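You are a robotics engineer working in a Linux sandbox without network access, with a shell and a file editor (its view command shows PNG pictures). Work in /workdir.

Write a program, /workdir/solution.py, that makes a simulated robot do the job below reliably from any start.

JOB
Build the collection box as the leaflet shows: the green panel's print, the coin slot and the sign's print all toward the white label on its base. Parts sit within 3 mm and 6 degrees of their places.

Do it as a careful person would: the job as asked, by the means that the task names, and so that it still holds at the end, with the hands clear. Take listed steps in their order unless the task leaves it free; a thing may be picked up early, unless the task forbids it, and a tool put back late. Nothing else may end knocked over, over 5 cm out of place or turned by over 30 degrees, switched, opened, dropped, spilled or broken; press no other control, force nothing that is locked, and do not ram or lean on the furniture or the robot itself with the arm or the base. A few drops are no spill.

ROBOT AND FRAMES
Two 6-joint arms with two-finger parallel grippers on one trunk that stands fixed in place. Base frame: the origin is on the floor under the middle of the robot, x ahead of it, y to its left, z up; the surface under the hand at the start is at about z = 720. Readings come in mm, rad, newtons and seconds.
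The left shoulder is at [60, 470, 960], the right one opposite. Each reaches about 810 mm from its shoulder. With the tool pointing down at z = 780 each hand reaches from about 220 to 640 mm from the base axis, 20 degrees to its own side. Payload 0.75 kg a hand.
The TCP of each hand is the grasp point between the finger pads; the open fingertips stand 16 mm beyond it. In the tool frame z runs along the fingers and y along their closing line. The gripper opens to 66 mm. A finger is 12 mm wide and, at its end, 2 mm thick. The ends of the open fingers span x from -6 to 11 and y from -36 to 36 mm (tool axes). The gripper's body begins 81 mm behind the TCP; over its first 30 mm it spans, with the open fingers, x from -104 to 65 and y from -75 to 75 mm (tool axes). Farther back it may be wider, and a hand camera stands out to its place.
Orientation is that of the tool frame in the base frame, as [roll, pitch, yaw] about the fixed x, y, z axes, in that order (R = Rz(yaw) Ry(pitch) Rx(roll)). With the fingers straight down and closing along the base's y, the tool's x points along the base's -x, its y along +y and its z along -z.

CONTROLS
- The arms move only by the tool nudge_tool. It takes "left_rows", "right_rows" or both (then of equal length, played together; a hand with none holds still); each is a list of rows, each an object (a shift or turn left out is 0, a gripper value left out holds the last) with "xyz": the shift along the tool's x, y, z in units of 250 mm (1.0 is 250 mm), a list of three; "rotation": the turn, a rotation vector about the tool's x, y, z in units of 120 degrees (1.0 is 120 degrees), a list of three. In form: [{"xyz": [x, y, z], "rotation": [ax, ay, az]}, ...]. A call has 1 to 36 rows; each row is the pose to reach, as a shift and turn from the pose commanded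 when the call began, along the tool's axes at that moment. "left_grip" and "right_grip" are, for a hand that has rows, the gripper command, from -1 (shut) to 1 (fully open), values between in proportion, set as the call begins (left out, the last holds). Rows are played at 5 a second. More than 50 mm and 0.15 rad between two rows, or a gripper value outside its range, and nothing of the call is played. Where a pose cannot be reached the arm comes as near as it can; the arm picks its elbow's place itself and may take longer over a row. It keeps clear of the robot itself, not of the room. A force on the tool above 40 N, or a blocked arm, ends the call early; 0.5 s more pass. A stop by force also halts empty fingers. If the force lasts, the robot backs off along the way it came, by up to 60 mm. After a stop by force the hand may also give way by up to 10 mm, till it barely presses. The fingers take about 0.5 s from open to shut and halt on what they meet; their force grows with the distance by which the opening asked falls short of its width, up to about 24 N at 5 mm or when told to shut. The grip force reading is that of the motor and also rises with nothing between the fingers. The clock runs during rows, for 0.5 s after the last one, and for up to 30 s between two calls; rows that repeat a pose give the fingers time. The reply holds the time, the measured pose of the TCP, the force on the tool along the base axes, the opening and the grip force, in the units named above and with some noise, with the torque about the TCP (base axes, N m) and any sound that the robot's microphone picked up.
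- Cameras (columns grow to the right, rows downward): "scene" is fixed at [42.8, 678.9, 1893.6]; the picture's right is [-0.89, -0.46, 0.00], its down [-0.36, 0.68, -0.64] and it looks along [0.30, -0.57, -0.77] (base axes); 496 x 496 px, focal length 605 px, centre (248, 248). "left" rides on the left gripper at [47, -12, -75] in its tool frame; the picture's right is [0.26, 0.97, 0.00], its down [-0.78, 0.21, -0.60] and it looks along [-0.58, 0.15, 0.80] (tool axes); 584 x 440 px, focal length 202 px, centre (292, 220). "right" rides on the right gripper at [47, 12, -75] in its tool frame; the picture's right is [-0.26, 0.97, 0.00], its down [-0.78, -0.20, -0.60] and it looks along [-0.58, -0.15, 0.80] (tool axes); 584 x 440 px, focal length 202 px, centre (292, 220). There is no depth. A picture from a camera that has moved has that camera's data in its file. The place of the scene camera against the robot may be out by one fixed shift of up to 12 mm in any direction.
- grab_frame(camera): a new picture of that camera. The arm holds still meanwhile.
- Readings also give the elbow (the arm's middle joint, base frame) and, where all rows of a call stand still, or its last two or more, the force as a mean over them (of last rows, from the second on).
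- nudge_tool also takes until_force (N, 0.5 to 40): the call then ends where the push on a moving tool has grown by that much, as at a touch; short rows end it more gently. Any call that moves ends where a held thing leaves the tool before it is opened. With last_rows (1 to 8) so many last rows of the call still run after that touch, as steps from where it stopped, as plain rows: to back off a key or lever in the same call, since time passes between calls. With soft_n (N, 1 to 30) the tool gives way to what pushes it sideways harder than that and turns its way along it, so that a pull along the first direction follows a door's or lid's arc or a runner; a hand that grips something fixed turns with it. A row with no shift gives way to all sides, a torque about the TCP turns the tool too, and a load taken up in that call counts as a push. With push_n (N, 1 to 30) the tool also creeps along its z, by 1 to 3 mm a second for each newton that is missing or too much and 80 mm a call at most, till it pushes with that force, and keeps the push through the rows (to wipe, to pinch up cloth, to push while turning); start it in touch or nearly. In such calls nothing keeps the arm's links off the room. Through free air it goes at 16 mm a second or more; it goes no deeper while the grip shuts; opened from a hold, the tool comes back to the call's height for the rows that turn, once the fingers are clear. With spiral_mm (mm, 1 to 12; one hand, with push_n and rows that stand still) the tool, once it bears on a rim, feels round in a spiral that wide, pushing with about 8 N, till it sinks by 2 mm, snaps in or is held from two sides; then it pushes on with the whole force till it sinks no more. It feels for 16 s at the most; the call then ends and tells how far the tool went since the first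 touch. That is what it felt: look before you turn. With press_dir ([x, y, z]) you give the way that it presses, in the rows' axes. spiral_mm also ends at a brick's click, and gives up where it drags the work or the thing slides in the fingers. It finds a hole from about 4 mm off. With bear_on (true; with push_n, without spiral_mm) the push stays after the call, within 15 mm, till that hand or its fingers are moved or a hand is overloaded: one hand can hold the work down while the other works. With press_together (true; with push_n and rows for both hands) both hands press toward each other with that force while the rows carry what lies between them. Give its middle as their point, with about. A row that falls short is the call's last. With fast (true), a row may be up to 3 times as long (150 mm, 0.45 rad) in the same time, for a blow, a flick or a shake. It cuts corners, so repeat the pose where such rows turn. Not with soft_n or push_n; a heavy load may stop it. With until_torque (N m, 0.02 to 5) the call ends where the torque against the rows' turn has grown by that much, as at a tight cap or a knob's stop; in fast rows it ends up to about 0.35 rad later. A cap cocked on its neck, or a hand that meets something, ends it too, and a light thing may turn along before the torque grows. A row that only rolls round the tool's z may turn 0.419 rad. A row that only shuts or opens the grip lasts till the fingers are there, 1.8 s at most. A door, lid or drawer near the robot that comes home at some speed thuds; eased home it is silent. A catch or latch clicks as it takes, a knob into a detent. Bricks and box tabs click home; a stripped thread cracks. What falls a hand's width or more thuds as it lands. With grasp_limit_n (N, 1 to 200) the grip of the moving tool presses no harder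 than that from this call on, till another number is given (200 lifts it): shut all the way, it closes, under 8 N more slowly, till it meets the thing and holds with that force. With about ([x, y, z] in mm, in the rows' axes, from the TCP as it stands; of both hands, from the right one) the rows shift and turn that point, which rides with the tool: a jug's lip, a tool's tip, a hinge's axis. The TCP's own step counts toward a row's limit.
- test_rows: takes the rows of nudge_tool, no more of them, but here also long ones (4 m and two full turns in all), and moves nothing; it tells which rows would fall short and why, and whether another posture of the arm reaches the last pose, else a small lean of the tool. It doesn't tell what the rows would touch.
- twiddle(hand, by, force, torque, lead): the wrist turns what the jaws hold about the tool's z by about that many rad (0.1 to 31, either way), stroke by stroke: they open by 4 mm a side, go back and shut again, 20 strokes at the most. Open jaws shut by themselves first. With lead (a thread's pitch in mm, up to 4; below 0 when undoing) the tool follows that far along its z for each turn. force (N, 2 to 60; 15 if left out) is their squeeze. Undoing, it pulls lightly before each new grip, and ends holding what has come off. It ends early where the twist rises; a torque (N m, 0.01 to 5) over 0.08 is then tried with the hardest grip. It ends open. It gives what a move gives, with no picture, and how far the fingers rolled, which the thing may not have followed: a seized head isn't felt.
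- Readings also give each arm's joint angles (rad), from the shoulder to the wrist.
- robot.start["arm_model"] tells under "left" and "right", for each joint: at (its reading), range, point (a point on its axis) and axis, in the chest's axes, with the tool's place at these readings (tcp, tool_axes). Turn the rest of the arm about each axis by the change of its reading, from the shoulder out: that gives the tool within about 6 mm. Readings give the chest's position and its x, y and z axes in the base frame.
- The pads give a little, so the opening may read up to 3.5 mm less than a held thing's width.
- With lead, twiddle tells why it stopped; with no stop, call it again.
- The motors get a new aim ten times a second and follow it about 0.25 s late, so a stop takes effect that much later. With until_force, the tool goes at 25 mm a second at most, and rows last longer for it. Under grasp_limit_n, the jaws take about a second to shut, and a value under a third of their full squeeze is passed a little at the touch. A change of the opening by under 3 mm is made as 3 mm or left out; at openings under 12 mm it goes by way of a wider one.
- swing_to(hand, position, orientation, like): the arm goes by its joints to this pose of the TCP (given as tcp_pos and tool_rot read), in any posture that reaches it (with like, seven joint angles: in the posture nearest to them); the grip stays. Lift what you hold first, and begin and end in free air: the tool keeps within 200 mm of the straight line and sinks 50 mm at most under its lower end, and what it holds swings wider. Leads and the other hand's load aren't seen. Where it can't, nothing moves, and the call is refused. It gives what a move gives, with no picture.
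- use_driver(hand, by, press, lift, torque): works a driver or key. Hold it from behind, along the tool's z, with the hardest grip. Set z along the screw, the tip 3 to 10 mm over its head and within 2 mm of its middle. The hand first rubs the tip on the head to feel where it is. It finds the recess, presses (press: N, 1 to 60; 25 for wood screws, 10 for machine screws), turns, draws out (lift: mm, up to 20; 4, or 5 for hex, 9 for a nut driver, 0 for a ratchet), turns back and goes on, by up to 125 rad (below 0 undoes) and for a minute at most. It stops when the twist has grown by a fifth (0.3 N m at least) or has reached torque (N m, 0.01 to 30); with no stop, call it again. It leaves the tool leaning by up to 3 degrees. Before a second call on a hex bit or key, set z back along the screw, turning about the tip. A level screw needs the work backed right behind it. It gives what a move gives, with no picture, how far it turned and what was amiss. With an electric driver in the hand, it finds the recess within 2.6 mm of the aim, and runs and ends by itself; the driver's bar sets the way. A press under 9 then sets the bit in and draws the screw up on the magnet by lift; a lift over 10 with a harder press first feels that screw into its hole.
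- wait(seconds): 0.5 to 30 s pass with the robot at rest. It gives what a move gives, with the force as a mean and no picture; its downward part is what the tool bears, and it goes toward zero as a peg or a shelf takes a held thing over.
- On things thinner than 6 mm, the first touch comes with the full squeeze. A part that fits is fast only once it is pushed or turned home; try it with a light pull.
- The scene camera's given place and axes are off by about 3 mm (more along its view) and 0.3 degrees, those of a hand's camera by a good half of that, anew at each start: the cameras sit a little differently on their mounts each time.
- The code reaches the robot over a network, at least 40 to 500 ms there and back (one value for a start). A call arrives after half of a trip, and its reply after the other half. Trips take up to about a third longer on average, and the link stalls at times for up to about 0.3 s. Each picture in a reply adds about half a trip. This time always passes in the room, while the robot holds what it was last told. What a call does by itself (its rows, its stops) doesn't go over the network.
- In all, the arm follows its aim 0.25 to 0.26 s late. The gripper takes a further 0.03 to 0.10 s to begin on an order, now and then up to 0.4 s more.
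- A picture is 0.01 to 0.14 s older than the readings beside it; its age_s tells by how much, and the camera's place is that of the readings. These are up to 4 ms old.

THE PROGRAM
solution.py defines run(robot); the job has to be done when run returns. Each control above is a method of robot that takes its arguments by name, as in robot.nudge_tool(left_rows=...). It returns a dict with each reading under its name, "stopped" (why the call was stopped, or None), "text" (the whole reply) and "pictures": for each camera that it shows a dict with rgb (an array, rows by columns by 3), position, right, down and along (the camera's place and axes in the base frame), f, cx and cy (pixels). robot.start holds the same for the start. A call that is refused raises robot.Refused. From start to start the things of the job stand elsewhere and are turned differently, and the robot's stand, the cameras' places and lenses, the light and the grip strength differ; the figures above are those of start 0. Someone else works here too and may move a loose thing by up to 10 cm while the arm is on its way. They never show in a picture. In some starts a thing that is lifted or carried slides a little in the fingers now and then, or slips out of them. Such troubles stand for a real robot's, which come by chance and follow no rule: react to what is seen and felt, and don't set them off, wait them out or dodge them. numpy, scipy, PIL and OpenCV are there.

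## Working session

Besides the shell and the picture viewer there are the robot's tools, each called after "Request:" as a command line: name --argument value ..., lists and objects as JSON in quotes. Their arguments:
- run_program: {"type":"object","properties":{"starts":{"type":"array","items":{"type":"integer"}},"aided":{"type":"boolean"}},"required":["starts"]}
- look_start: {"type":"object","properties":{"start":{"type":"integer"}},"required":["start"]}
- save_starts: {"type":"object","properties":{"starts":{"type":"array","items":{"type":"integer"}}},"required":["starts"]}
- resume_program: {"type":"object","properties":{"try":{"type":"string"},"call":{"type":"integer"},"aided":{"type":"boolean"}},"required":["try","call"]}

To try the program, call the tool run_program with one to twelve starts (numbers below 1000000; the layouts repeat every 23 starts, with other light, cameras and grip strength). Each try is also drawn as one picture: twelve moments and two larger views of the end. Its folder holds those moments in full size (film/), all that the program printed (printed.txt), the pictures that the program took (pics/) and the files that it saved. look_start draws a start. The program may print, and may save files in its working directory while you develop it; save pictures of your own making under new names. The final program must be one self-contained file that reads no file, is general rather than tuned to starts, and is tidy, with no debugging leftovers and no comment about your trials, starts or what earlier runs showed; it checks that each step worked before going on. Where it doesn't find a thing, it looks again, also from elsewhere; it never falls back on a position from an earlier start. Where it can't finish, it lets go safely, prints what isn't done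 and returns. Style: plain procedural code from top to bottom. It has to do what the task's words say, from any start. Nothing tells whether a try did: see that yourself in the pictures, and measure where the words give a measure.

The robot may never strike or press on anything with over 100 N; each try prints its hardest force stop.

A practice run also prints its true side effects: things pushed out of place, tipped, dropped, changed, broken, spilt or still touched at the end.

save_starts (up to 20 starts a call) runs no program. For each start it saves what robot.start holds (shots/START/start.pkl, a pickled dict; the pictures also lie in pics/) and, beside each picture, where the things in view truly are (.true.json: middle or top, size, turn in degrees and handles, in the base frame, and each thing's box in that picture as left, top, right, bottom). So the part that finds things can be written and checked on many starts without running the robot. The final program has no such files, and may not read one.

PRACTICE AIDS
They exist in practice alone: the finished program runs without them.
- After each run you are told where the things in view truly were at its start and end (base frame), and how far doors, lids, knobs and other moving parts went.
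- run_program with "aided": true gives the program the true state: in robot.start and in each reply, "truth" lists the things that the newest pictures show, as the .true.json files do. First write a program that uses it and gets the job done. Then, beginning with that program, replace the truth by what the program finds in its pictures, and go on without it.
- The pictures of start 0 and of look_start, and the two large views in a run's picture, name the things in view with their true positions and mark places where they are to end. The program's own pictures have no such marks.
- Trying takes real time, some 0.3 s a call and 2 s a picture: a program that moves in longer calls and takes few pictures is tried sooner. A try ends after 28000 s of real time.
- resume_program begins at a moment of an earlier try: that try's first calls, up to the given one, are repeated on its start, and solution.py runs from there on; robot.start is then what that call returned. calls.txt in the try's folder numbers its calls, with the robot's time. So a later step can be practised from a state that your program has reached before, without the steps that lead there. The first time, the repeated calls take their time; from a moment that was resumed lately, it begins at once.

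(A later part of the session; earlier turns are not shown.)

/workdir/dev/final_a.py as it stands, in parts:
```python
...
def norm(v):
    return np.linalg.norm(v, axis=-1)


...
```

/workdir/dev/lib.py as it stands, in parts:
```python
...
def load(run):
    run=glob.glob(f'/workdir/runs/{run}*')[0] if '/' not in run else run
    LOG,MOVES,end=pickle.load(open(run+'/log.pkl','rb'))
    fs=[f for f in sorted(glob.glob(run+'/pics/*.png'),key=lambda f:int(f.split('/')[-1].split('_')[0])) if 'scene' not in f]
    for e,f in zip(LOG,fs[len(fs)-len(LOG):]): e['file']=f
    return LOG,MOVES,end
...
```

Request:
run_program --starts '[1000,1001,1002,1003,1004,1005,1006,1007,1008,1009,1010,1011]'

```text
start 1000: the program ran to its end; ended at 929 s after 482 calls; force stops 0; side effects: none; picture: runs/036_start1000/film.png
truly, at the start (base frame, mm): collection box base middle [411.0, -66.0, 732.0], turned -106.0 degrees; grooved post middle [362.0, -297.0, 784.0], turned 91.0 degrees; grooved post middle [362.0, -357.0, 784.0], turned -179.0 degrees; grooved post middle [363.0, -417.0, 784.0], turned 91.0 degrees; grooved post middle [364.0, -477.0, 784.0], turned 1.0 degrees; front panel middle [452.0, -297.0, 775.0], turned -77.0 degrees; side pane middle [481.0, -417.0, 775.0], turned -77.0 degrees; back panel middle [540.0, -276.0, 775.0], turned -77.0 degrees; side pane middle [564.0, -397.0, 775.0], turned -77.0 degrees; slotted lid middle [493.0, 122.0, 738.0], turned -79.0 degrees; egg-shaped sign middle [468.0, 309.0, 776.0], turned -79.0 degrees; post block middle [363.0, -387.0, 733.0], turned -89.0 degrees; panel block middle [508.0, -347.0, 730.0], turned -77.0 degrees; cross arm middle [490.0, -600.0, 771.0], turned 0.0 degrees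; branch stand middle [490.0, -600.0, 759.0], turned -90.0 degrees; candelabrum stem middle [420.0, -685.0, 772.0], turned -90.0 degrees
truly, at the end (base frame, mm): collection box base middle [362.0, -62.0, 732.0], turned -91.0 degrees; grooved post middle [313.0, -109.0, 786.0], turned -2.0 degrees; grooved post middle [409.0, -111.0, 786.0], turned 89.0 degrees; grooved post middle [315.0, -13.0, 786.0], turned -91.0 degrees; grooved post middle [411.0, -16.0, 786.0], turned 179.0 degrees; front panel middle [312.0, -60.0, 793.0], turned -91.0 degrees; side pane middle [363.0, -12.0, 793.0], turned -1.0 degrees; back panel middle [413.0, -63.0, 793.0], turned -91.0 degrees; side pane middle [361.0, -113.0, 793.0], turned -1.0 degrees; slotted lid middle [361.0, -61.0, 854.0], turned -91.0 degrees; egg-shaped sign middle [367.0, -61.0, 909.0], turned -91.0 degrees; post block middle [365.0, -386.0, 733.0], turned -89.0 degrees; sign block middle [471.0, 309.0, 729.0], turned -79.0 degrees; panel block middle [503.0, -347.0, 730.0], turned -77.0 degrees; cross arm middle [490.0, -600.0, 771.0], turned 0.0 degrees; branch stand middle [490.0, -600.0, 759.0], turned -90.0 degrees
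The collection box is built.

start 1001: the program ran to its end; ended at 760 s after 500 calls; force stops 0; side effects: none; picture: runs/036_start1001/film.png
truly, at the start (base frame, mm): collection box base middle [534.0, -26.0, 732.0], turned -97.0 degrees; grooved post middle [435.0, -224.0, 784.0], turned 82.0 degrees; grooved post middle [427.0, -283.0, 784.0], turned 172.0 degrees; grooved post middle [419.0, -343.0, 784.0], turned 82.0 degrees; grooved post middle [411.0, -402.0, 784.0], turned -8.0 degrees; front panel middle [529.0, -244.0, 775.0], turned -84.0 degrees; side pane middle [541.0, -367.0, 775.0], turned -84.0 degrees; back panel middle [619.0, -235.0, 775.0], turned -84.0 degrees; side pane middle [627.0, -359.0, 775.0], turned -84.0 degrees; slotted lid middle [515.0, 164.0, 738.0], turned -105.0 degrees; egg-shaped sign middle [380.0, 334.0, 776.0], turned -84.0 degrees; post block middle [423.0, -313.0, 733.0], turned -98.0 degrees; panel block middle [578.0, -301.0, 730.0], turned -84.0 degrees; cross arm middle [540.0, -550.0, 771.0], turned 0.0 degrees; branch stand middle [540.0, -550.0, 759.0], turned -90.0 degrees; sign block middle [382.0, 334.0, 729.0], turned -84.0 degrees
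truly, at the end (base frame, mm): collection box base middle [361.0, -45.0, 732.0], turned -92.0 degrees; grooved post middle [312.0, -92.0, 786.0], turned -2.0 degrees; grooved post middle [408.0, -94.0, 786.0], turned 88.0 degrees; grooved post middle [315.0, 4.0, 786.0], turned -92.0 degrees; front panel middle [311.0, -43.0, 793.0], turned -92.0 degrees; back panel middle [412.0, -47.0, 793.0], turned -92.0 degrees; side pane middle [359.0, -96.0, 793.0], turned -1.0 degrees; slotted lid middle [360.0, -44.0, 854.0], turned -91.0 degrees; egg-shaped sign middle [366.0, -44.0, 909.0], turned -91.0 degrees; post block middle [421.0, -314.0, 733.0], turned -97.0 degrees; sign block middle [383.0, 334.0, 729.0], turned -84.0 degrees; panel block middle [572.0, -302.0, 730.0], turned -84.0 degrees; cross arm middle [540.0, -550.0, 771.0], turned 0.0 degrees; branch stand middle [540.0, -550.0, 759.0], turned -90.0 degrees; candelabrum stem middle [470.0, -635.0, 772.0], turned -90.0 degrees
The collection box is built.

start 1002: the program ran to its end; ended at 809 s after 548 calls; force stops 0; side effects: none; picture: runs/036_start1002/film.png
truly, at the start (base frame, mm): collection box base middle [492.0, -35.0, 732.0], turned -91.0 degrees; grooved post middle [361.0, -235.0, 784.0], turned 105.0 degrees; grooved post middle [376.0, -293.0, 784.0], turned -165.0 degrees; grooved post middle [392.0, -350.0, 784.0], turned 105.0 degrees; grooved post middle [408.0, -408.0, 784.0], turned 15.0 degrees; front panel middle [515.0, -233.0, 775.0], turned -94.0 degrees; side pane middle [508.0, -357.0, 775.0], turned -93.0 degrees; back panel middle [605.0, -239.0, 775.0], turned -94.0 degrees; side pane middle [593.0, -362.0, 775.0], turned -94.0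 degrees; slotted lid middle [431.0, 177.0, 738.0], turned -122.0 degrees; egg-shaped sign middle [404.0, 337.0, 776.0], turned -106.0 degrees; post block middle [384.0, -322.0, 733.0], turned -75.0 degrees; panel block middle [554.0, -298.0, 730.0], turned -94.0 degrees; cross arm middle [540.0, -550.0, 771.0], turned 0.0 degrees; sign block middle [406.0, 336.0, 729.0], turned -106.0 degrees; branch stand middle [540.0, -550.0, 759.0], turned -90.0 degrees
truly, at the end (base frame, mm): collection box base middle [365.0, -38.0, 732.0], turned -92.0 degrees; grooved post middle [316.0, -84.0, 786.0], turned -2.0 degrees; grooved post middle [412.0, -87.0, 786.0], turned 88.0 degrees; grooved post middle [319.0, 11.0, 786.0], turned -92.0 degrees; front panel middle [315.0, -36.0, 793.0], turned -92.0 degrees; side pane middle [366.0, 12.0, 793.0], turned -2.0 degrees; back panel middle [416.0, -39.0, 793.0], turned -92.0 degrees; side pane middle [364.0, -88.0, 793.0], turned -2.0 degrees; slotted lid middle [364.0, -37.0, 854.0], turned -92.0 degrees; egg-shaped sign middle [369.0, -37.0, 909.0], turned -91.0 degrees; post block middle [384.0, -323.0, 733.0], turned -74.0 degrees; sign block middle [404.0, 336.0, 729.0], turned -107.0 degrees; panel block middle [551.0, -298.0, 730.0], turned -94.0 degrees; cross arm middle [540.0, -550.0, 771.0], turned 0.0 degrees; branch stand middle [540.0, -550.0, 759.0], turned -90.0 degrees; candelabrum stem middle [470.0, -635.0, 772.0], turned -90.0 degrees
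The collection box is built.

start 1003: the program ran to its end; ended at 779 s after 480 calls; force stops 0; side effects: none; picture: runs/036_start1003/film.png
truly, at the start (base frame, mm): collection box base middle [511.0, -56.0, 732.0], turned -75.0 degrees; grooved post middle [351.0, -227.0, 784.0], turned 96.0 degrees; grooved post middle [357.0, -287.0, 784.0], turned -174.0 degrees; grooved post middle [363.0, -347.0, 784.0], turned 96.0 degrees; grooved post middle [368.0, -406.0, 784.0], turned 6.0 degrees; front panel middle [501.0, -301.0, 775.0], turned -80.0 degrees; side pane middle [523.0, -423.0, 775.0], turned -80.0 degrees; back panel middle [590.0, -286.0, 775.0], turned -80.0 degrees; side pane middle [607.0, -409.0, 775.0], turned -80.0 degrees; slotted lid middle [442.0, 144.0, 738.0], turned -109.0 degrees; egg-shaped sign middle [450.0, 310.0, 776.0], turned -68.0 degrees; post block middle [360.0, -317.0, 733.0], turned -84.0 degrees; panel block middle [554.0, -355.0, 730.0], turned -80.0 degrees; cross arm middle [540.0, -600.0, 771.0], turned 0.0 degrees; branch stand middle [540.0, -600.0, 759.0], turned -90.0 degrees; candelabrum stem middle [470.0, -685.0, 772.0], turned -90.0 degrees
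truly, at the end (base frame, mm): collection box base middle [363.0, -46.0, 732.0], turned -90.0 degrees; grooved post middle [316.0, -94.0, 786.0], turned 0.0 degrees; grooved post middle [412.0, -94.0, 786.0], turned 90.0 degrees; grooved post middle [315.0, 2.0, 786.0], turned -90.0 degrees; grooved post middle [412.0, 2.0, 786.0], turned -180.0 degrees; front panel middle [313.0, -46.0, 793.0], turned -89.0 degrees; side pane middle [363.0, 4.0, 793.0], turned 0.0 degrees; back panel middle [414.0, -46.0, 793.0], turned -90.0 degrees; side pane middle [363.0, -97.0, 793.0], turned 0.0 degrees; slotted lid middle [363.0, -46.0, 854.0], turned -90.0 degrees; egg-shaped sign middle [367.0, -46.0, 909.0], turned -89.0 degrees; post block middle [358.0, -317.0, 733.0], turned -84.0 degrees; sign block middle [451.0, 311.0, 729.0], turned -68.0 degrees; panel block middle [554.0, -355.0, 730.0], turned -80.0 degrees; cross arm middle [540.0, -600.0, 771.0], turned 0.0 degrees
The collection box is built.

start 1004: the program ran to its end; ended at 842 s after 561 calls; force stops 0; side effects: none; picture: runs/036_start1004/film.png
truly, at the start (base frame, mm): collection box base middle [474.0, -19.0, 732.0], turned -61.0 degrees; grooved post middle [450.0, -247.0, 784.0], turned 82.0 degrees; grooved post middle [442.0, -306.0, 784.0], turned 172.0 degrees; grooved post middle [433.0, -365.0, 784.0], turned 82.0 degrees; grooved post middle [424.0, -425.0, 784.0], turned -8.0 degrees; front panel middle [529.0, -257.0, 775.0], turned -89.0 degrees; side pane middle [530.0, -381.0, 775.0], turned -89.0 degrees; back panel middle [619.0, -256.0, 775.0], turned -89.0 degrees; side pane middle [616.0, -380.0, 775.0], turned -89.0 degrees; slotted lid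 middle [489.0, 200.0, 738.0], turned -79.0 degrees; egg-shaped sign middle [523.0, 345.0, 776.0], turned -76.0 degrees; post block middle [437.0, -336.0, 733.0], turned -98.0 degrees; cross arm middle [540.0, -550.0, 771.0], turned 0.0 degrees; panel block middle [573.0, -318.0, 730.0], turned -89.0 degrees; branch stand middle [540.0, -550.0, 759.0], turned -90.0 degrees; candelabrum stem middle [470.0, -635.0, 772.0], turned -90.0 degrees
truly, at the end (base frame, mm): collection box base middle [356.0, -41.0, 732.0], turned -83.0 degrees; grooved post middle [314.0, -95.0, 786.0], turned 7.0 degrees; grooved post middle [409.0, -83.0, 786.0], turned 97.0 degrees; grooved post middle [303.0, 1.0, 786.0], turned -83.0 degrees; grooved post middle [398.0, 12.0, 786.0], turned -173.0 degrees; front panel middle [306.0, -47.0, 793.0], turned -84.0 degrees; side pane middle [351.0, 9.0, 793.0], turned 7.0 degrees; back panel middle [406.0, -35.0, 793.0], turned -83.0 degrees; side pane middle [362.0, -91.0, 793.0], turned 7.0 degrees; slotted lid middle [355.0, -41.0, 854.0], turned -83.0 degrees; egg-shaped sign middle [360.0, -40.0, 909.0], turned -83.0 degrees; post block middle [433.0, -338.0, 733.0], turned -98.0 degrees; sign block middle [525.0, 345.0, 729.0], turned -76.0 degrees; panel block middle [573.0, -319.0, 730.0], turned -89.0 degrees; cross arm middle [540.0, -550.0, 771.0], turned 0.0 degrees; branch stand middle [540.0, -550.0, 759.0], turned -90.0 degrees
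The collection box is built.

start 1005: the program ran to its end; ended at 955 s after 521 calls; force stops 0; side effects: none; picture: runs/036_start1005/film.png
truly, at the start (base frame, mm): collection box base middle [519.0, -84.0, 732.0], turned -53.0 degrees; grooved post middle [417.0, -285.0, 784.0], turned 60.0 degrees; grooved post middle [387.0, -337.0, 784.0], turned 150.0 degrees; grooved post middle [357.0, -389.0, 784.0], turned 60.0 degrees; grooved post middle [328.0, -441.0, 784.0], turned -30.0 degrees; front panel middle [527.0, -277.0, 775.0], turned -95.0 degrees; side pane middle [516.0, -401.0, 775.0], turned -95.0 degrees; back panel middle [617.0, -285.0, 775.0], turned -95.0 degrees; side pane middle [602.0, -408.0, 775.0], turned -95.0 degrees; slotted lid middle [443.0, 130.0, 738.0], turned -60.0 degrees; egg-shaped sign middle [522.0, 294.0, 776.0], turned -116.0 degrees; post block middle [372.0, -363.0, 733.0], turned -120.0 degrees; panel block middle [565.0, -342.0, 730.0], turned -95.0 degrees; cross arm middle [540.0, -600.0, 771.0], turned 0.0 degrees; branch stand middle [540.0, -600.0, 759.0], turned -90.0 degrees; sign block middle [524.0, 293.0, 729.0], turned -116.0 degrees
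truly, at the end (base frame, mm): collection box base middle [363.0, -57.0, 732.0], turned -76.0 degrees; grooved post middle [421.0, -92.0, 786.0], turned 104.0 degrees; grooved post middle [305.0, -21.0, 786.0], turned -76.0 degrees; grooved post middle [328.0, -115.0, 786.0], turned 14.0 degrees; front panel middle [314.0, -69.0, 793.0], turned -76.0 degrees; side pane middle [351.0, -8.0, 793.0], turned 14.0 degrees; back panel middle [412.0, -45.0, 793.0], turned -76.0 degrees; side pane middle [374.0, -106.0, 793.0], turned 13.0 degrees; slotted lid middle [363.0, -57.0, 854.0], turned -76.0 degrees; egg-shaped sign middle [368.0, -56.0, 909.0], turned -76.0 degrees; post block middle [369.0, -365.0, 733.0], turned -119.0 degrees; sign block middle [524.0, 293.0, 729.0], turned -116.0 degrees; panel block middle [560.0, -343.0, 730.0], turned -96.0 degrees; cross arm middle [540.0, -600.0, 771.0], turned 0.0 degrees
The collection box is built.

start 1006: the program ran to its end; ended at 920 s after 512 calls; force stops 0; side effects: none; picture: runs/036_start1006/film.png
truly, at the start (base frame, mm): collection box base middle [505.0, -19.0, 732.0], turned -67.0 degrees; grooved post middle [327.0, -205.0, 784.0], turned 114.0 degrees; grooved post middle [351.0, -260.0, 784.0], turned -156.0 degrees; grooved post middle [376.0, -315.0, 784.0], turned 114.0 degrees; grooved post middle [400.0, -370.0, 784.0], turned 24.0 degrees; front panel middle [502.0, -237.0, 775.0], turned -90.0 degrees; side pane middle [502.0, -361.0, 775.0], turned -90.0 degrees; back panel middle [592.0, -237.0, 775.0], turned -90.0 degrees; side pane middle [588.0, -361.0, 775.0], turned -90.0 degrees; slotted lid middle [450.0, 199.0, 738.0], turned -81.0 degrees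; egg-shaped sign middle [508.0, 389.0, 776.0], turned -71.0 degrees; panel block middle [545.0, -299.0, 730.0], turned -90.0 degrees; post block middle [364.0, -288.0, 733.0], turned -66.0 degrees; cross arm middle [540.0, -550.0, 771.0], turned 0.0 degrees; branch stand middle [540.0, -550.0, 759.0], turned -90.0 degrees; rooster cart leaflet middle [771.0, -220.0, 853.0], turned 90.0 degrees
truly, at the end (base frame, mm): collection box base middle [355.0, -45.0, 732.0], turned -90.0 degrees; grooved post middle [308.0, -93.0, 786.0], turned 0.0 degrees; grooved post middle [404.0, -93.0, 786.0], turned 91.0 degrees; grooved post middle [307.0, 3.0, 786.0], turned -90.0 degrees; front panel middle [305.0, -45.0, 793.0], turned -89.0 degrees; back panel middle [406.0, -45.0, 793.0], turned -89.0 degrees; side pane middle [356.0, -96.0, 793.0], turned 1.0 degrees; slotted lid middle [355.0, -44.0, 854.0], turned -89.0 degrees; egg-shaped sign middle [360.0, -44.0, 909.0], turned -89.0 degrees; post block middle [364.0, -289.0, 733.0], turned -64.0 degrees; panel block middle [544.0, -299.0, 730.0], turned -90.0 degrees; sign block middle [512.0, 390.0, 729.0], turned -71.0 degrees; cross arm middle [540.0, -550.0, 771.0], turned 0.0 degrees; branch stand middle [540.0, -550.0, 759.0], turned -90.0 degrees; candelabrum stem middle [470.0, -635.0, 772.0], turned -90.0 degrees
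The collection box is built.

start 1007: the program ran to its end; ended at 731 s after 464 calls; force stops 0; side effects: none; picture: runs/036_start1007/film.png
truly, at the start (base frame, mm): collection box base middle [508.0, -15.0, 732.0], turned -65.0 degrees; grooved post middle [429.0, -206.0, 784.0], turned 96.0 degrees; grooved post middle [435.0, -265.0, 784.0], turned -174.0 degrees; grooved post middle [442.0, -325.0, 784.0], turned 96.0 degrees; grooved post middle [448.0, -385.0, 784.0], turned 6.0 degrees; front panel middle [529.0, -257.0, 775.0], turned -90.0 degrees; side pane middle [528.0, -381.0, 775.0], turned -90.0 degrees; back panel middle [619.0, -257.0, 775.0], turned -90.0 degrees; side pane middle [614.0, -381.0, 775.0], turned -90.0 degrees; slotted lid middle [450.0, 189.0, 738.0], turned -85.0 degrees; egg-shaped sign middle [426.0, 360.0, 776.0], turned -94.0 degrees; post block middle [438.0, -295.0, 733.0], turned -84.0 degrees; cross arm middle [540.0, -550.0, 771.0], turned 0.0 degrees; candelabrum stem middle [470.0, -635.0, 772.0], turned -90.0 degrees; branch stand middle [540.0, -550.0, 759.0], turned -90.0 degrees; panel block middle [572.0, -319.0, 730.0], turned -90.0 degrees
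truly, at the end (base frame, mm): collection box base middle [368.0, -37.0, 732.0], turned -88.0 degrees; grooved post middle [322.0, -87.0, 786.0], turned 2.0 degrees; grooved post middle [418.0, -83.0, 786.0], turned 93.0 degrees; grooved post middle [318.0, 9.0, 786.0], turned -88.0 degrees; grooved post middle [414.0, 12.0, 786.0], turned -178.0 degrees; front panel middle [318.0, -38.0, 793.0], turned -87.0 degrees; side pane middle [366.0, 14.0, 793.0], turned 2.0 degrees; back panel middle [419.0, -35.0, 793.0], turned -88.0 degrees; side pane middle [370.0, -87.0, 793.0], turned 2.0 degrees; slotted lid middle [367.0, -36.0, 854.0], turned -88.0 degrees; egg-shaped sign middle [373.0, -36.0, 909.0], turned -87.0 degrees; post block middle [434.0, -297.0, 733.0], turned -84.0 degrees; sign block middle [429.0, 360.0, 729.0], turned -94.0 degrees; panel block middle [569.0, -319.0, 730.0], turned -90.0 degrees; cross arm middle [540.0, -550.0, 771.0], turned 0.0 degrees; branch stand middle [540.0, -550.0, 759.0], turned -90.0 degrees
The collection box is built.

start 1008: the program ran to its end; ended at 785 s after 490 calls; force stops 0; side effects: none; picture: runs/036_start1008/film.png
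truly, at the start (base frame, mm): collection box base middle [458.0, -61.0, 732.0], turned -63.0 degrees; grooved post middle [399.0, -259.0, 784.0], turned 69.0 degrees; grooved post middle [377.0, -315.0, 784.0], turned 159.0 degrees; grooved post middle [355.0, -371.0, 784.0], turned 69.0 degrees; grooved post middle [333.0, -427.0, 784.0], turned -21.0 degrees; front panel middle [539.0, -272.0, 775.0], turned -101.0 degrees; side pane middle [517.0, -394.0, 775.0], turned -101.0 degrees; back panel middle [628.0, -288.0, 775.0], turned -101.0 degrees; side pane middle [601.0, -410.0, 775.0], turned -101.0 degrees; slotted lid middle [456.0, 149.0, 738.0], turned -90.0 degrees; egg-shaped sign middle [473.0, 306.0, 776.0], turned -61.0 degrees; post block middle [366.0, -343.0, 733.0], turned -111.0 degrees; sign block middle [475.0, 307.0, 729.0], turned -61.0 degrees; panel block middle [570.0, -341.0, 730.0], turned -101.0 degrees; cross arm middle [540.0, -600.0, 771.0], turned 0.0 degrees; branch stand middle [540.0, -600.0, 759.0], turned -90.0 degrees
truly, at the end (base frame, mm): collection box base middle [367.0, -43.0, 732.0], turned -87.0 degrees; grooved post middle [322.0, -94.0, 786.0], turned 3.0 degrees; grooved post middle [418.0, -89.0, 786.0], turned 93.0 degrees; grooved post middle [317.0, 2.0, 786.0], turned -87.0 degrees; front panel middle [317.0, -45.0, 793.0], turned -87.0 degrees; back panel middle [418.0, -40.0, 793.0], turned -87.0 degrees; side pane middle [369.0, -93.0, 793.0], turned 3.0 degrees; slotted lid middle [367.0, -43.0, 854.0], turned -87.0 degrees; egg-shaped sign middle [373.0, -42.0, 909.0], turned -87.0 degrees; post block middle [362.0, -345.0, 733.0], turned -112.0 degrees; sign block middle [474.0, 306.0, 729.0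], turned -61.0 degrees; panel block middle [566.0, -341.0, 730.0], turned -101.0 degrees; cross arm middle [540.0, -600.0, 771.0], turned 0.0 degrees
The collection box is built.

start 1009: the program ran to its end; ended at 703 s after 479 calls; force stops 0; side effects: none; picture: runs/036_start1009/film.png
truly, at the start (base frame, mm): collection box base middle [453.0, -20.0, 732.0], turned -94.0 degrees; grooved post middle [320.0, -258.0, 784.0], turned 81.0 degrees; grooved post middle [311.0, -318.0, 784.0], turned 171.0 degrees; grooved post middle [302.0, -377.0, 784.0], turned 81.0 degrees; grooved post middle [293.0, -436.0, 784.0], turned -9.0 degrees; front panel middle [447.0, -289.0, 775.0], turned -84.0 degrees; side pane middle [459.0, -412.0, 775.0], turned -84.0 degrees; back panel middle [536.0, -280.0, 775.0], turned -84.0 degrees; side pane middle [545.0, -404.0, 775.0], turned -84.0 degrees; slotted lid middle [436.0, 155.0, 738.0], turned -98.0 degrees; egg-shaped sign middle [529.0, 312.0, 776.0], turned -114.0 degrees; post block middle [307.0, -347.0, 733.0], turned -99.0 degrees; panel block middle [496.0, -346.0, 730.0], turned -84.0 degrees; cross arm middle [490.0, -600.0, 771.0], turned 0.0 degrees; branch stand middle [490.0, -600.0, 759.0], turned -90.0 degrees; candelabrum stem middle [420.0, -685.0, 772.0], turned -90.0 degrees
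truly, at the end (base frame, mm): collection box base middle [367.0, -38.0, 732.0], turned -94.0 degrees; grooved post middle [316.0, -83.0, 786.0], turned -4.0 degrees; grooved post middle [412.0, -89.0, 786.0], turned 86.0 degrees; grooved post middle [323.0, 13.0, 786.0], turned -94.0 degrees; grooved post middle [418.0, 7.0, 786.0], turned 176.0 degrees; front panel middle [317.0, -35.0, 793.0], turned -94.0 degrees; side pane middle [370.0, 12.0, 793.0], turned -4.0 degrees; back panel middle [417.0, -41.0, 793.0], turned -94.0 degrees; side pane middle [363.0, -88.0, 793.0], turned -4.0 degrees; slotted lid middle [366.0, -37.0, 854.0], turned -94.0 degrees; egg-shaped sign middle [369.0, -38.0, 909.0], turned -93.0 degrees; post block middle [305.0, -349.0, 733.0], turned -99.0 degrees; panel block middle [493.0, -347.0, 730.0], turned -84.0 degrees; sign block middle [529.0, 312.0, 729.0], turned -115.0 degrees; cross arm middle [490.0, -600.0, 771.0], turned 0.0 degrees; branch stand middle [490.0, -600.0, 759.0], turned -90.0 degrees
The collection box is built.

start 1010: the program ran to its end; ended at 813 s after 481 calls; force stops 0; side effects: none; picture: runs/036_start1010/film.png
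truly, at the start (base frame, mm): collection box base middle [472.0, 7.0, 732.0], turned -121.0 degrees; grooved post middle [372.0, -216.0, 784.0], turned 93.0 degrees; grooved post middle [375.0, -276.0, 784.0], turned -177.0 degrees; grooved post middle [378.0, -336.0, 784.0], turned 93.0 degrees; grooved post middle [380.0, -396.0, 784.0], turned 3.0 degrees; front panel middle [499.0, -269.0, 775.0], turned -85.0 degrees; side pane middle [510.0, -393.0, 775.0], turned -85.0 degrees; back panel middle [589.0, -262.0, 775.0], turned -85.0 degrees; side pane middle [595.0, -386.0, 775.0], turned -85.0 degrees; slotted lid middle [476.0, 208.0, 738.0], turned -95.0 degrees; egg-shaped sign middle [451.0, 374.0, 776.0], turned -117.0 degrees; post block middle [376.0, -306.0, 733.0], turned -87.0 degrees; panel block middle [547.0, -328.0, 730.0], turned -85.0 degrees; cross arm middle [540.0, -550.0, 771.0], turned 0.0 degrees; branch stand middle [540.0, -550.0, 759.0], turned -90.0 degrees; candelabrum stem middle [470.0, -635.0, 772.0], turned -90.0 degrees
truly, at the end (base frame, mm): collection box base middle [364.0, -24.0, 732.0], turned -97.0 degrees; grooved post middle [311.0, -65.0, 786.0], turned -8.0 degrees; grooved post middle [406.0, -78.0, 786.0], turned 83.0 degrees; grooved post middle [323.0, 30.0, 786.0], turned -97.0 degrees; grooved post middle [419.0, 18.0, 786.0], turned 173.0 degrees; front panel middle [314.0, -17.0, 793.0], turned -97.0 degrees; side pane middle [370.0, 27.0, 793.0], turned -7.0 degrees; side pane middle [358.0, -74.0, 793.0], turned -7.0 degrees; slotted lid middle [364.0, -23.0, 854.0], turned -97.0 degrees; egg-shaped sign middle [370.0, -24.0, 909.0], turned -97.0 degrees; post block middle [371.0, -311.0, 733.0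], turned -88.0 degrees; sign block middle [452.0, 373.0, 729.0], turned -118.0 degrees; panel block middle [544.0, -328.0, 730.0], turned -85.0 degrees; cross arm middle [540.0, -550.0, 771.0], turned 0.0 degrees; branch stand middle [540.0, -550.0, 759.0], turned -90.0 degrees; candelabrum stem middle [470.0, -635.0, 772.0], turned -90.0 degrees
The collection box is built.

start 1011: the program ran to its end; ended at 822 s after 487 calls; force stops 0; side effects: none; picture: runs/036_start1011/film.png
truly, at the start (base frame, mm): collection box base middle [475.0, -14.0, 732.0], turned -107.0 degrees; grooved post middle [372.0, -205.0, 784.0], turned 108.0 degrees; grooved post middle [391.0, -262.0, 784.0], turned -162.0 degrees; grooved post middle [410.0, -319.0, 784.0], turned 108.0 degrees; grooved post middle [429.0, -376.0, 784.0], turned 18.0 degrees; front panel middle [512.0, -268.0, 775.0], turned -91.0 degrees; side pane middle [510.0, -392.0, 775.0], turned -91.0 degrees; back panel middle [602.0, -269.0, 775.0], turned -91.0 degrees; side pane middle [596.0, -393.0, 775.0], turned -91.0 degrees; slotted lid middle [559.0, 188.0, 738.0], turned -98.0 degrees; egg-shaped sign middle [599.0, 326.0, 776.0], turned -77.0 degrees; post block middle [400.0, -291.0, 733.0], turned -72.0 degrees; panel block middle [554.0, -331.0, 730.0], turned -91.0 degrees; cross arm middle [540.0, -550.0, 771.0], turned 0.0 degrees; branch stand middle [540.0, -550.0, 759.0], turned -90.0 degrees; candelabrum stem middle [470.0, -635.0, 772.0], turned -90.0 degrees
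truly, at the end (base frame, mm): collection box base middle [364.0, -35.0, 732.0], turned -92.0 degrees; grooved post middle [411.0, -85.0, 786.0], turned 88.0 degrees; grooved post middle [318.0, 14.0, 786.0], turned -92.0 degrees; front panel middle [314.0, -33.0, 793.0], turned -92.0 degrees; back panel middle [415.0, -37.0, 793.0], turned -92.0 degrees; side pane middle [363.0, -86.0, 793.0], turned -2.0 degrees; slotted lid middle [364.0, -35.0, 854.0], turned -92.0 degrees; egg-shaped sign middle [367.0, -34.0, 909.0], turned -92.0 degrees; post block middle [399.0, -292.0, 733.0], turned -72.0 degrees; panel block middle [550.0, -331.0, 730.0], turned -90.0 degrees; cross arm middle [540.0, -550.0, 771.0], turned 0.0 degrees; sign block middle [598.0, 326.0, 729.0], turned -77.0 degrees; branch stand middle [540.0, -550.0, 759.0], turned -90.0 degrees; candelabrum stem middle [470.0, -635.0, 772.0], turned -90.0 degrees
The collection box is built.
```

```bash
cd /workdir; cmp solution.py dev/final_a.py && cmp solution.py runs/036_start1011/solution.py && echo same; ls runs | tail -13 | tr '\n' ' '; ls runs/036_start1011 runs/036_start1011/film | tr '\n' ' '; ls runs/036_start1011/pics | tail -4; cat runs/036_start1011/printed.txt | cut -c1-200; tail -3 runs/036_start1011/calls.txt | cut -c1-300; grep -il "thud" runs/036_*/calls.txt
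```

```text
same
035_start321 036_start1000 036_start1001 036_start1002 036_start1003 036_start1004 036_start1005 036_start1006 036_start1007 036_start1008 036_start1009 036_start1010 036_start1011 runs/036_start1011: calls.txt film film.png pics printed.txt solution.py  runs/036_start1011/film: 00_0s.png 01_32s.png 02_79s.png 03_107s.png 04_143s.png 05_201s.png 06_258s.png 07_358s.png 08_441s.png 09_557s.png 10_766s.png 11_822s.png 531_left.json
531_left.png
532_right.json
532_right.png
The collection box is built.
485 818.1 s nudge_tool
486 819.4 s nudge_tool
487 822.3 s nudge_tool
```

View /workdir/runs/036_start1011/film.png

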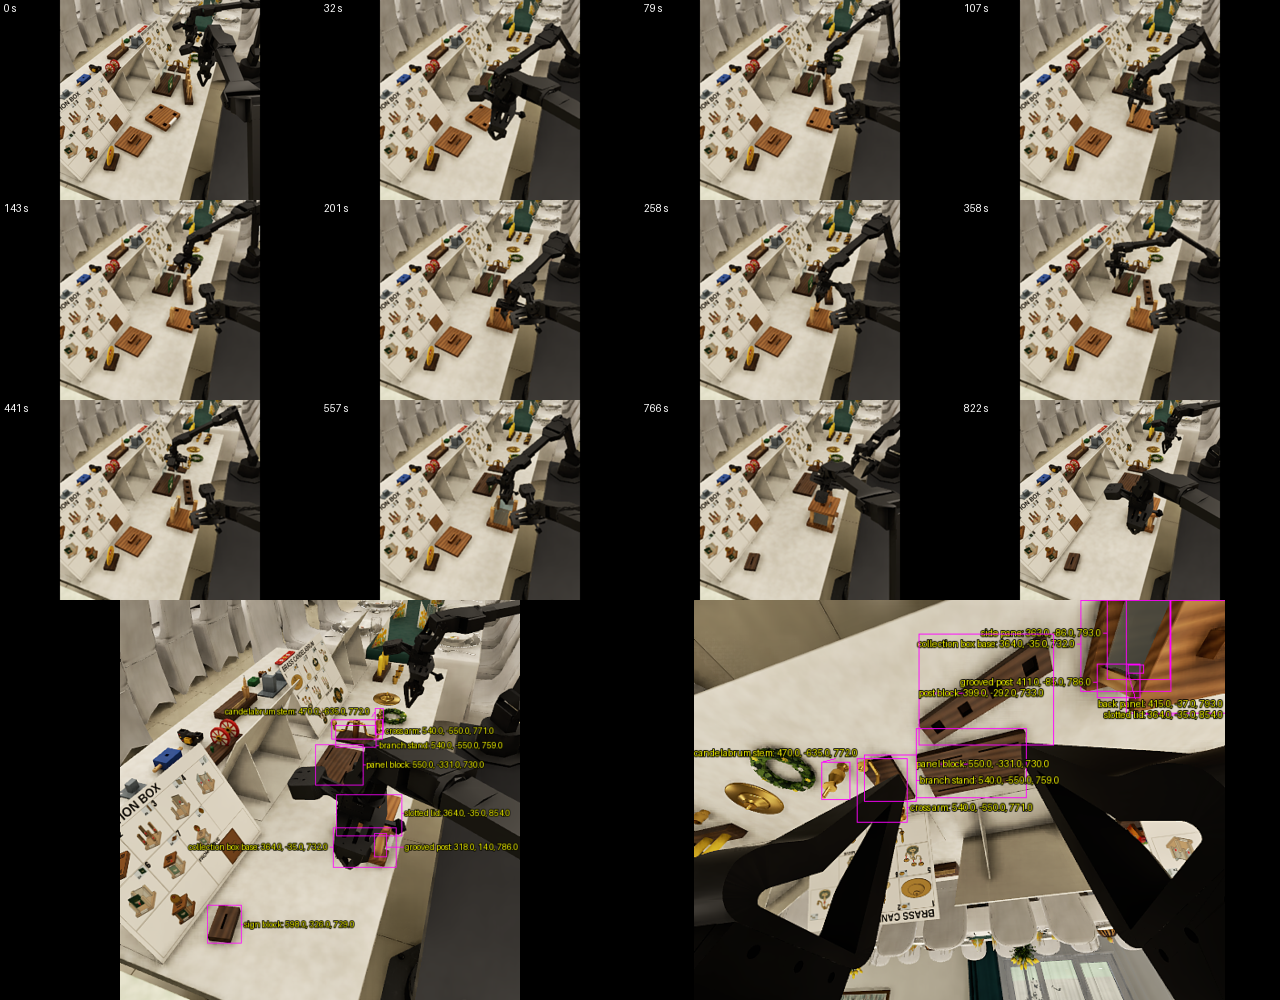

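```bash
cd /workdir/dev && cat > t57.py <<'E'
# deviations from the places, from the true end positions that run 036 reported (x,y,z,yaw)
import numpy as np, cv2, glob
R={1000:"B362,-62,732,-91 P313,-109,786,-2 P409,-111,786,89 P315,-13,786,-91 P411,-16,786,179 F312,-60,793,-91 S363,-12,793,-1 K413,-63,793,-91 S361,-113,793,-1 L361,-61,854,-91 E367,-61,909,-91",
1001:"B361,-45,732,-92 P312,-92,786,-2 P408,-94,786,88 P315,4,786,-92 F311,-43,793,-92 K412,-47,793,-92 S359,-96,793,-1 L360,-44,854,-91 E366,-44,909,-91",
1002:"B365,-38,732,-92 P316,-84,786,-2 P412,-87,786,88 P319,11,786,-92 F315,-36,793,-92 S366,12,793,-2 K416,-39,793,-92 S364,-88,793,-2 L364,-37,854,-92 E369,-37,909,-91",
1003:"B363,-46,732,-90 P316,-94,786,0 P412,-94,786,90 P315,2,786,-90 P412,2,786,-180 F313,-46,793,-89 S363,4,793,0 K414,-46,793,-90 S363,-97,793,0 L363,-46,854,-90 E367,-46,909,-89",
1004:"B356,-41,732,-83 P314,-95,786,7 P409,-83,786,97 P303,1,786,-83 P398,12,786,-173 F306,-47,793,-84 S351,9,793,7 K406,-35,793,-83 S362,-91,793,7 L355,-41,854,-83 E360,-40,909,-83",
1005:"B363,-57,732,-76 P421,-92,786,104 P305,-21,786,-76 P328,-115,786,14 F314,-69,793,-76 S351,-8,793,14 K412,-45,793,-76 S374,-106,793,13 L363,-57,854,-76 E368,-56,909,-76",
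1006:"B355,-45,732,-90 P308,-93,786,0 P404,-93,786,91 P307,3,786,-90 F305,-45,793,-89 K406,-45,793,-89 S356,-96,793,1 L355,-44,854,-89 E360,-44,909,-89",
1007:"B368,-37,732,-88 P322,-87,786,2 P418,-83,786,93 P318,9,786,-88 P414,12,786,-178 F318,-38,793,-87 S366,14,793,2 K419,-35,793,-88 S370,-87,793,2 L367,-36,854,-88 E373,-36,909,-87",
1008:"B367,-43,732,-87 P322,-94,786,3 P418,-89,786,93 P317,2,786,-87 F317,-45,793,-87 K418,-40,793,-87 S369,-93,793,3 L367,-43,854,-87 E373,-42,909,-87",
1009:"B367,-38,732,-94 P316,-83,786,-4 P412,-89,786,86 P323,13,786,-94 P418,7,786,176 F317,-35,793,-94 S370,12,793,-4 K417,-41,793,-94 S363,-88,793,-4 L366,-37,854,-94 E369,-38,909,-93",
1010:"B364,-24,732,-97 P311,-65,786,-8 P406,-78,786,83 P323,30,786,-97 P419,18,786,173 F314,-17,793,-97 S370,27,793,-7 S358,-74,793,-7 L364,-23,854,-97 E370,-24,909,-97",
1011:"B364,-35,732,-92 P411,-85,786,88 P318,14,786,-92 F314,-33,793,-92 K415,-37,793,-92 S363,-86,793,-2 L364,-35,854,-92 E367,-34,909,-92"}
N={'P':[(-48,-48,54,0),(48,-48,54,90),(48,48,54,180),(-48,48,54,270)],'F':[(0,-50.5,61,0)],'K':[(0,50.5,61,0)],'S':[(50.5,0,61,90),(-50.5,0,61,90)],'L':[(0,0,121.5,0)],'E':[(0,3.8,177,0)]}
def rel(p,b):
    a=np.radians(b[3]); d=p-b; return np.array([d[0]*np.cos(a)+d[1]*np.sin(a),-d[0]*np.sin(a)+d[1]*np.cos(a),d[2],d[3]])
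for s,t in R.items():
    it=[(w[0],np.array(w[1:].split(','),float)) for w in t.split()]; w={}; ang=0
    for k,p in it[1:]:
        e=min((rel(p,it[0][1])-n for n in N[k]),key=lambda e:np.linalg.norm(e[:3]))
        w[k]=max(w.get(k,0),round(float(np.linalg.norm(e[:3])),1)); ang=max(ang,abs((e[3]+180)%360-180))
    print(s,len(it)-1,'listed',w,'sign-vs-lid %.1f'%np.linalg.norm(rel(it[-1][1],it[-2][1])[:3]-(0,3.8,55.5)),'deg',ang)
for hand in ('left','right'):
    ims=[]
    for s in R:
        f=sorted(glob.glob(f'../runs/036_start{s}/pics/*_{hand}.png'),key=lambda f:int(f.split('/')[-1].split('_')[0]))[-1]
        im=cv2.imread(f)[0:330,130:460].copy(); im=(255*(im/255)**.7).astype(np.uint8); cv2.putText(im,str(s),(4,18),0,.6,(0,0,255),2); ims.append(im)
    cv2.imwrite(f'end_{hand}.png',np.vstack([np.hstack(ims[i:i+4]) for i in (0,4,8)]))
E
python3 t57.py
```

```text
1000 10 listed {'P': 1.2, 'F': 1.2, 'S': 0.5, 'K': 0.5, 'L': 1.5, 'E': 1.6} sign-vs-lid 2.3 deg 1.0
1001 8 listed {'P': 1.0, 'F': 0.5, 'K': 0.6, 'S': 0.6, 'L': 1.5, 'E': 1.7} sign-vs-lid 2.3 deg 1.0
1002 9 listed {'P': 1.0, 'F': 0.5, 'S': 0.9, 'K': 0.9, 'L': 1.5, 'E': 1.2} sign-vs-lid 1.3 deg 1.0
1003 10 listed {'P': 1.0, 'F': 0.5, 'S': 0.5, 'K': 0.5, 'L': 0.5, 'E': 0.2} sign-vs-lid 0.5 deg 1.0
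1004 10 listed {'P': 0.5, 'F': 0.2, 'S': 1.2, 'K': 0.2, 'L': 1.1, 'E': 0.6} sign-vs-lid 1.4 deg 1.0
1005 9 listed {'P': 1.1, 'F': 0.2, 'S': 1.2, 'K': 0.2, 'L': 0.5, 'E': 1.3} sign-vs-lid 1.4 deg 1.0
1006 8 listed {'P': 1.0, 'F': 0.5, 'K': 0.5, 'S': 1.1, 'L': 1.1, 'E': 1.6} sign-vs-lid 1.3 deg 1.0
1007 10 listed {'P': 0.7, 'F': 0.9, 'S': 0.6, 'K': 0.6, 'L': 1.5, 'E': 1.5} sign-vs-lid 2.3 deg 1.0
1008 8 listed {'P': 0.8, 'F': 0.8, 'K': 0.7, 'S': 0.8, 'L': 0.5, 'E': 2.3} sign-vs-lid 2.4 deg 0
1009 10 listed {'P': 0.6, 'F': 0.6, 'S': 0.6, 'K': 0.6, 'L': 1.5, 'E': 1.8} sign-vs-lid 1.2 deg 1.0
1010 9 listed {'P': 1.5, 'F': 0.9, 'S': 0.9, 'L': 1.1, 'E': 2.3} sign-vs-lid 2.3 deg 1.0
1011 7 listed {'P': 0.8, 'F': 0.5, 'K': 0.6, 'S': 0.9, 'L': 0.5, 'E': 1.4} sign-vs-lid 1.5 deg 0
```

View /workdir/dev/end_right.png

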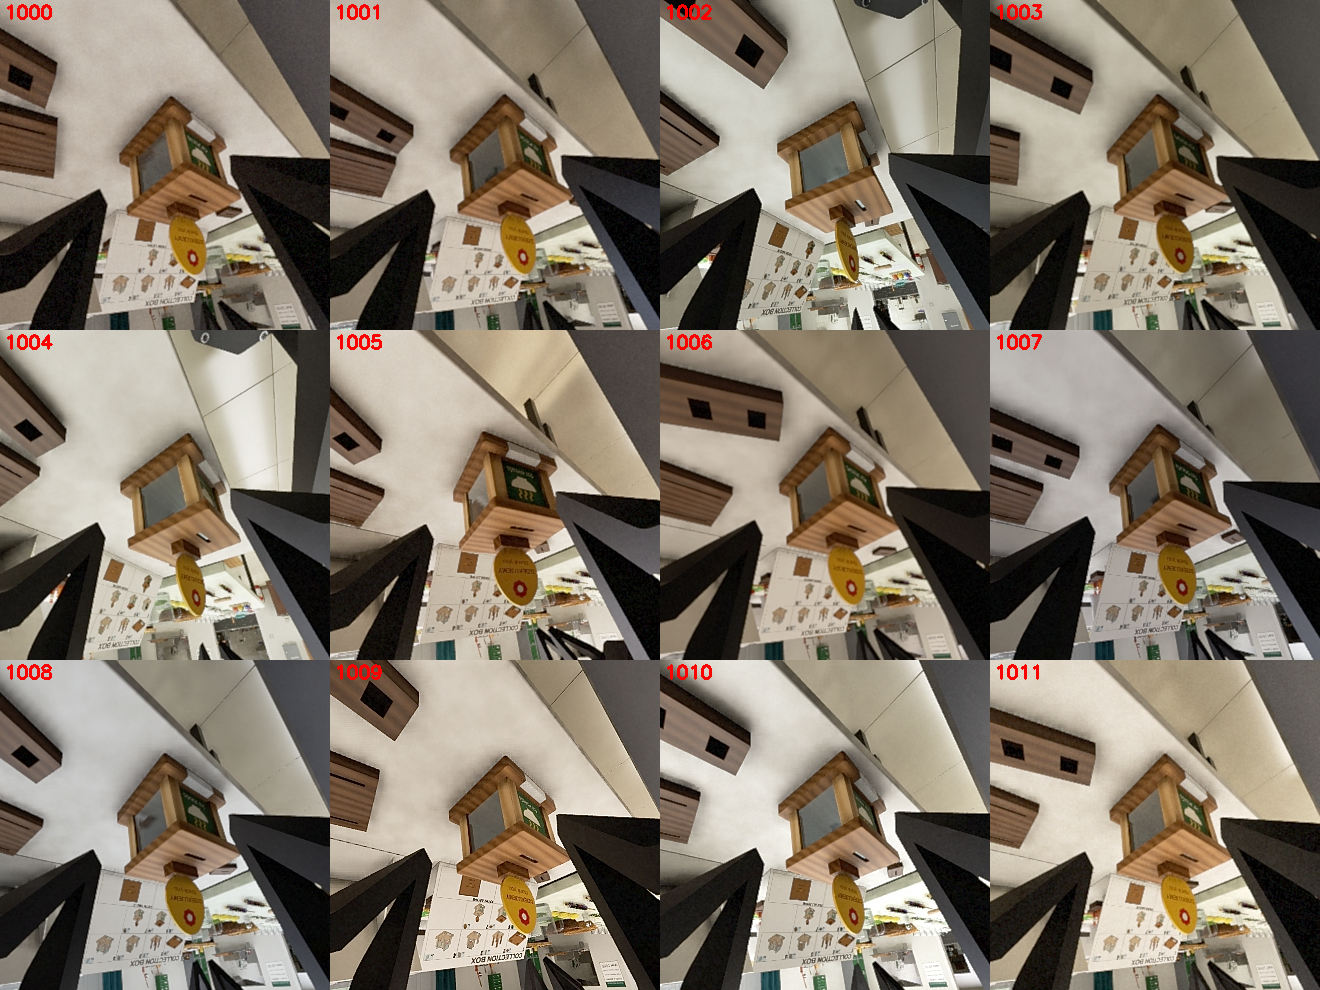

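```bash
cd /workdir/dev && cat > t58.py <<'E'
import numpy as np, cv2, glob, json
ims=[]
for s in range(1000,1012):
    fs=sorted([f for f in glob.glob(f'../runs/036_start{s}/pics/*.png') if 'scene' not in f],key=lambda f:int(f.split('/')[-1].split('_')[0]))
    J=[json.load(open(f[:-3]+'json')) for f in fs]; P=np.array([j['position'] for j in J]); left=np.array(['left' in f for f in fs])
    # the left hand stands still as the observer until it goes for the lid
    li=np.nonzero(left)[0]; mid=li[len(li)//2]; z=P[mid,2]
    k=[i for i in li if i>mid and abs(P[i,2]-z)>15][0]; last=li[li<k][-1]
    low=P[li[li>=k],2]<900
    print(s,'left hand down at the table after the panels:',int((np.diff(np.r_[0,low.astype(int)])==1).sum()),'times')
    im=cv2.imread(fs[last])[40:280,150:400].copy(); im=(255*(im/255)**.7).astype(np.uint8); cv2.putText(im,str(s),(4,18),0,.6,(0,0,255),2); ims.append(im)
cv2.imwrite('end_left.png',np.vstack([np.hstack(ims[i:i+4]) for i in (0,4,8)]))
E
python3 t58.py; cd ..; grep -nE "open\(|pickle|truth|note\(|#DEV|^import|^from|print\(" solution.py
```

```text
1000 left hand down at the table after the panels: 1 times
1001 left hand down at the table after the panels: 1 times
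1002 left hand down at the table after the panels: 1 times
1003 left hand down at the table after the panels: 2 times
1004 left hand down at the table after the panels: 1 times
1005 left hand down at the table after the panels: 1 times
1006 left hand down at the table after the panels: 1 times
1007 left hand down at the table after the panels: 1 times
1008 left hand down at the table after the panels: 2 times
1009 left hand down at the table after the panels: 1 times
1010 left hand down at the table after the panels: 1 times
1011 left hand down at the table after the panels: 1 times
8:import cv2
9:import numpy as np
10:from scipy.spatial import ConvexHull, cKDTree
833:def read_print(view, name):
1297:            print("The robot refused a move:", reason)
1301:        print("Not found: " + ", ".join(world["missing"]))
1303:    print("Not done: " + ", ".join(left) if left else "The collection box is built.")
```

View /workdir/dev/end_left.png

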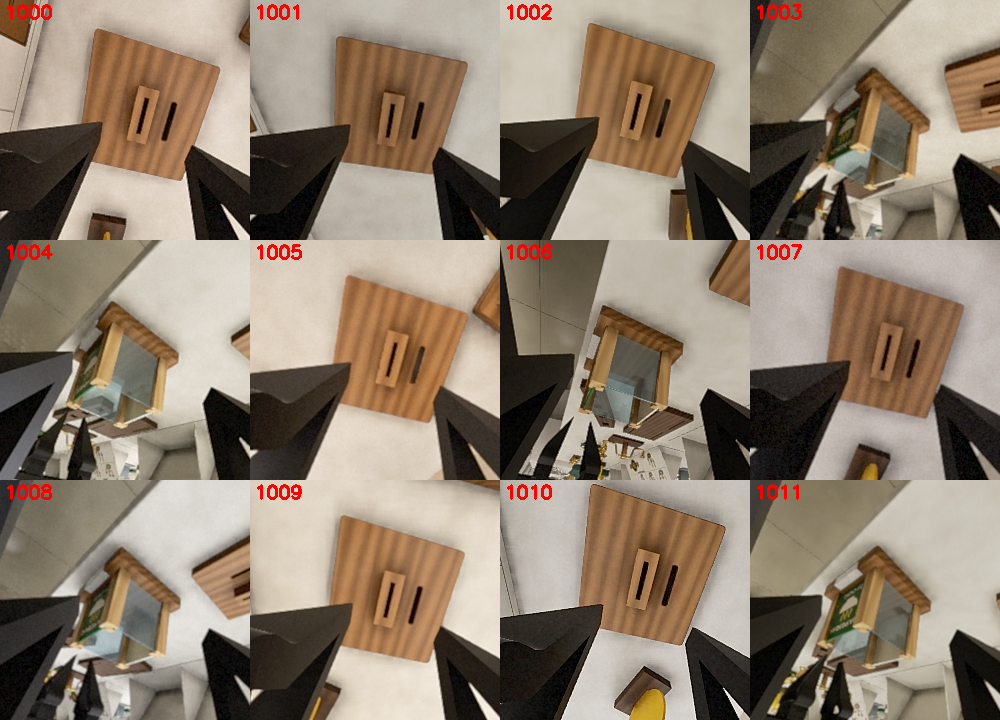

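```bash
cd /workdir/dev && python3 - <<'E'
s=open('t58.py').read()
s=s.replace("abs(P[i,2]-z)>15]","(abs(P[i,2]-z)>15 or abs(J[i]['along'][2]-J[mid]['along'][2])>.1)]")
s=s.replace("int((np.diff(np.r_[0,low.astype(int)])==1).sum()),'times')","P[li[li>=k]][np.diff(np.r_[0,low.astype(int)])==1].round().tolist())")
open('t58.py','w').write(s)
E
python3 t58.py
```

```text
1000 left hand down at the table after the panels: [[508.0, 109.0, 870.0]]
1001 left hand down at the table after the panels: [[515.0, 129.0, 870.0]]
1002 left hand down at the table after the panels: [[441.0, 162.0, 873.0]]
1003 left hand down at the table after the panels: [[461.0, 208.0, 847.0], [456.0, 299.0, 896.0]]
1004 left hand down at the table after the panels: [[472.0, 258.0, 856.0]]
1005 left hand down at the table after the panels: [[469.0, 128.0, 872.0]]
1006 left hand down at the table after the panels: [[478.0, 178.0, 863.0]]
1007 left hand down at the table after the panels: [[474.0, 181.0, 872.0]]
1008 left hand down at the table after the panels: [[470.0, 123.0, 863.0], [484.0, 291.0, 895.0]]
1009 left hand down at the table after the panels: [[449.0, 141.0, 871.0]]
1010 left hand down at the table after the panels: [[483.0, 176.0, 867.0]]
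1011 left hand down at the table after the panels: [[563.0, 248.0, 857.0]]
```

View /workdir/dev/end_left.png

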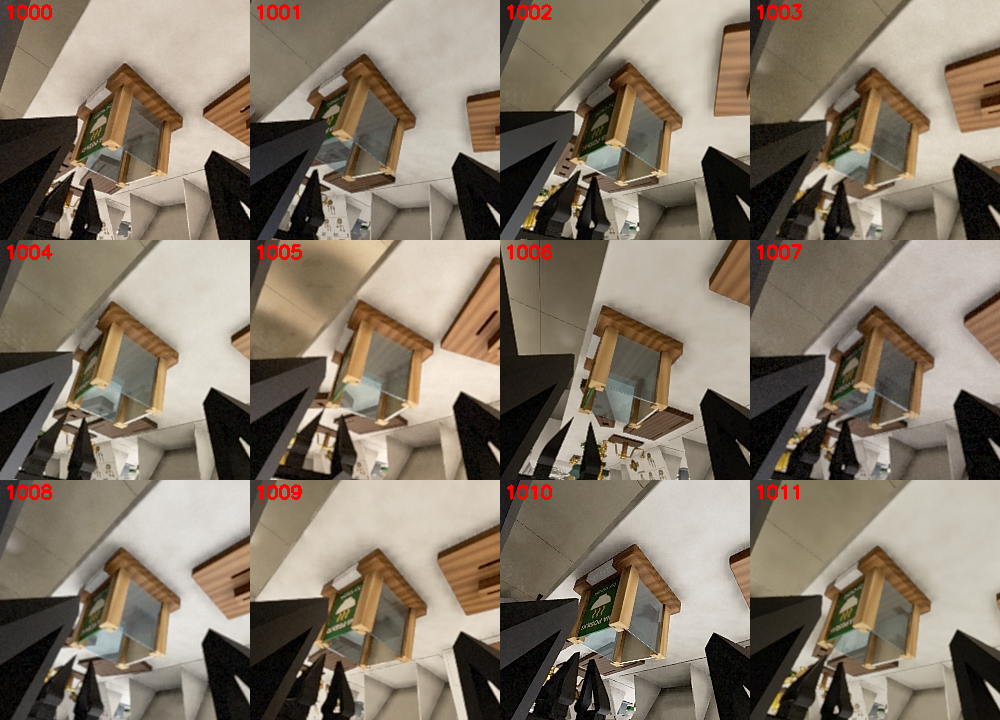

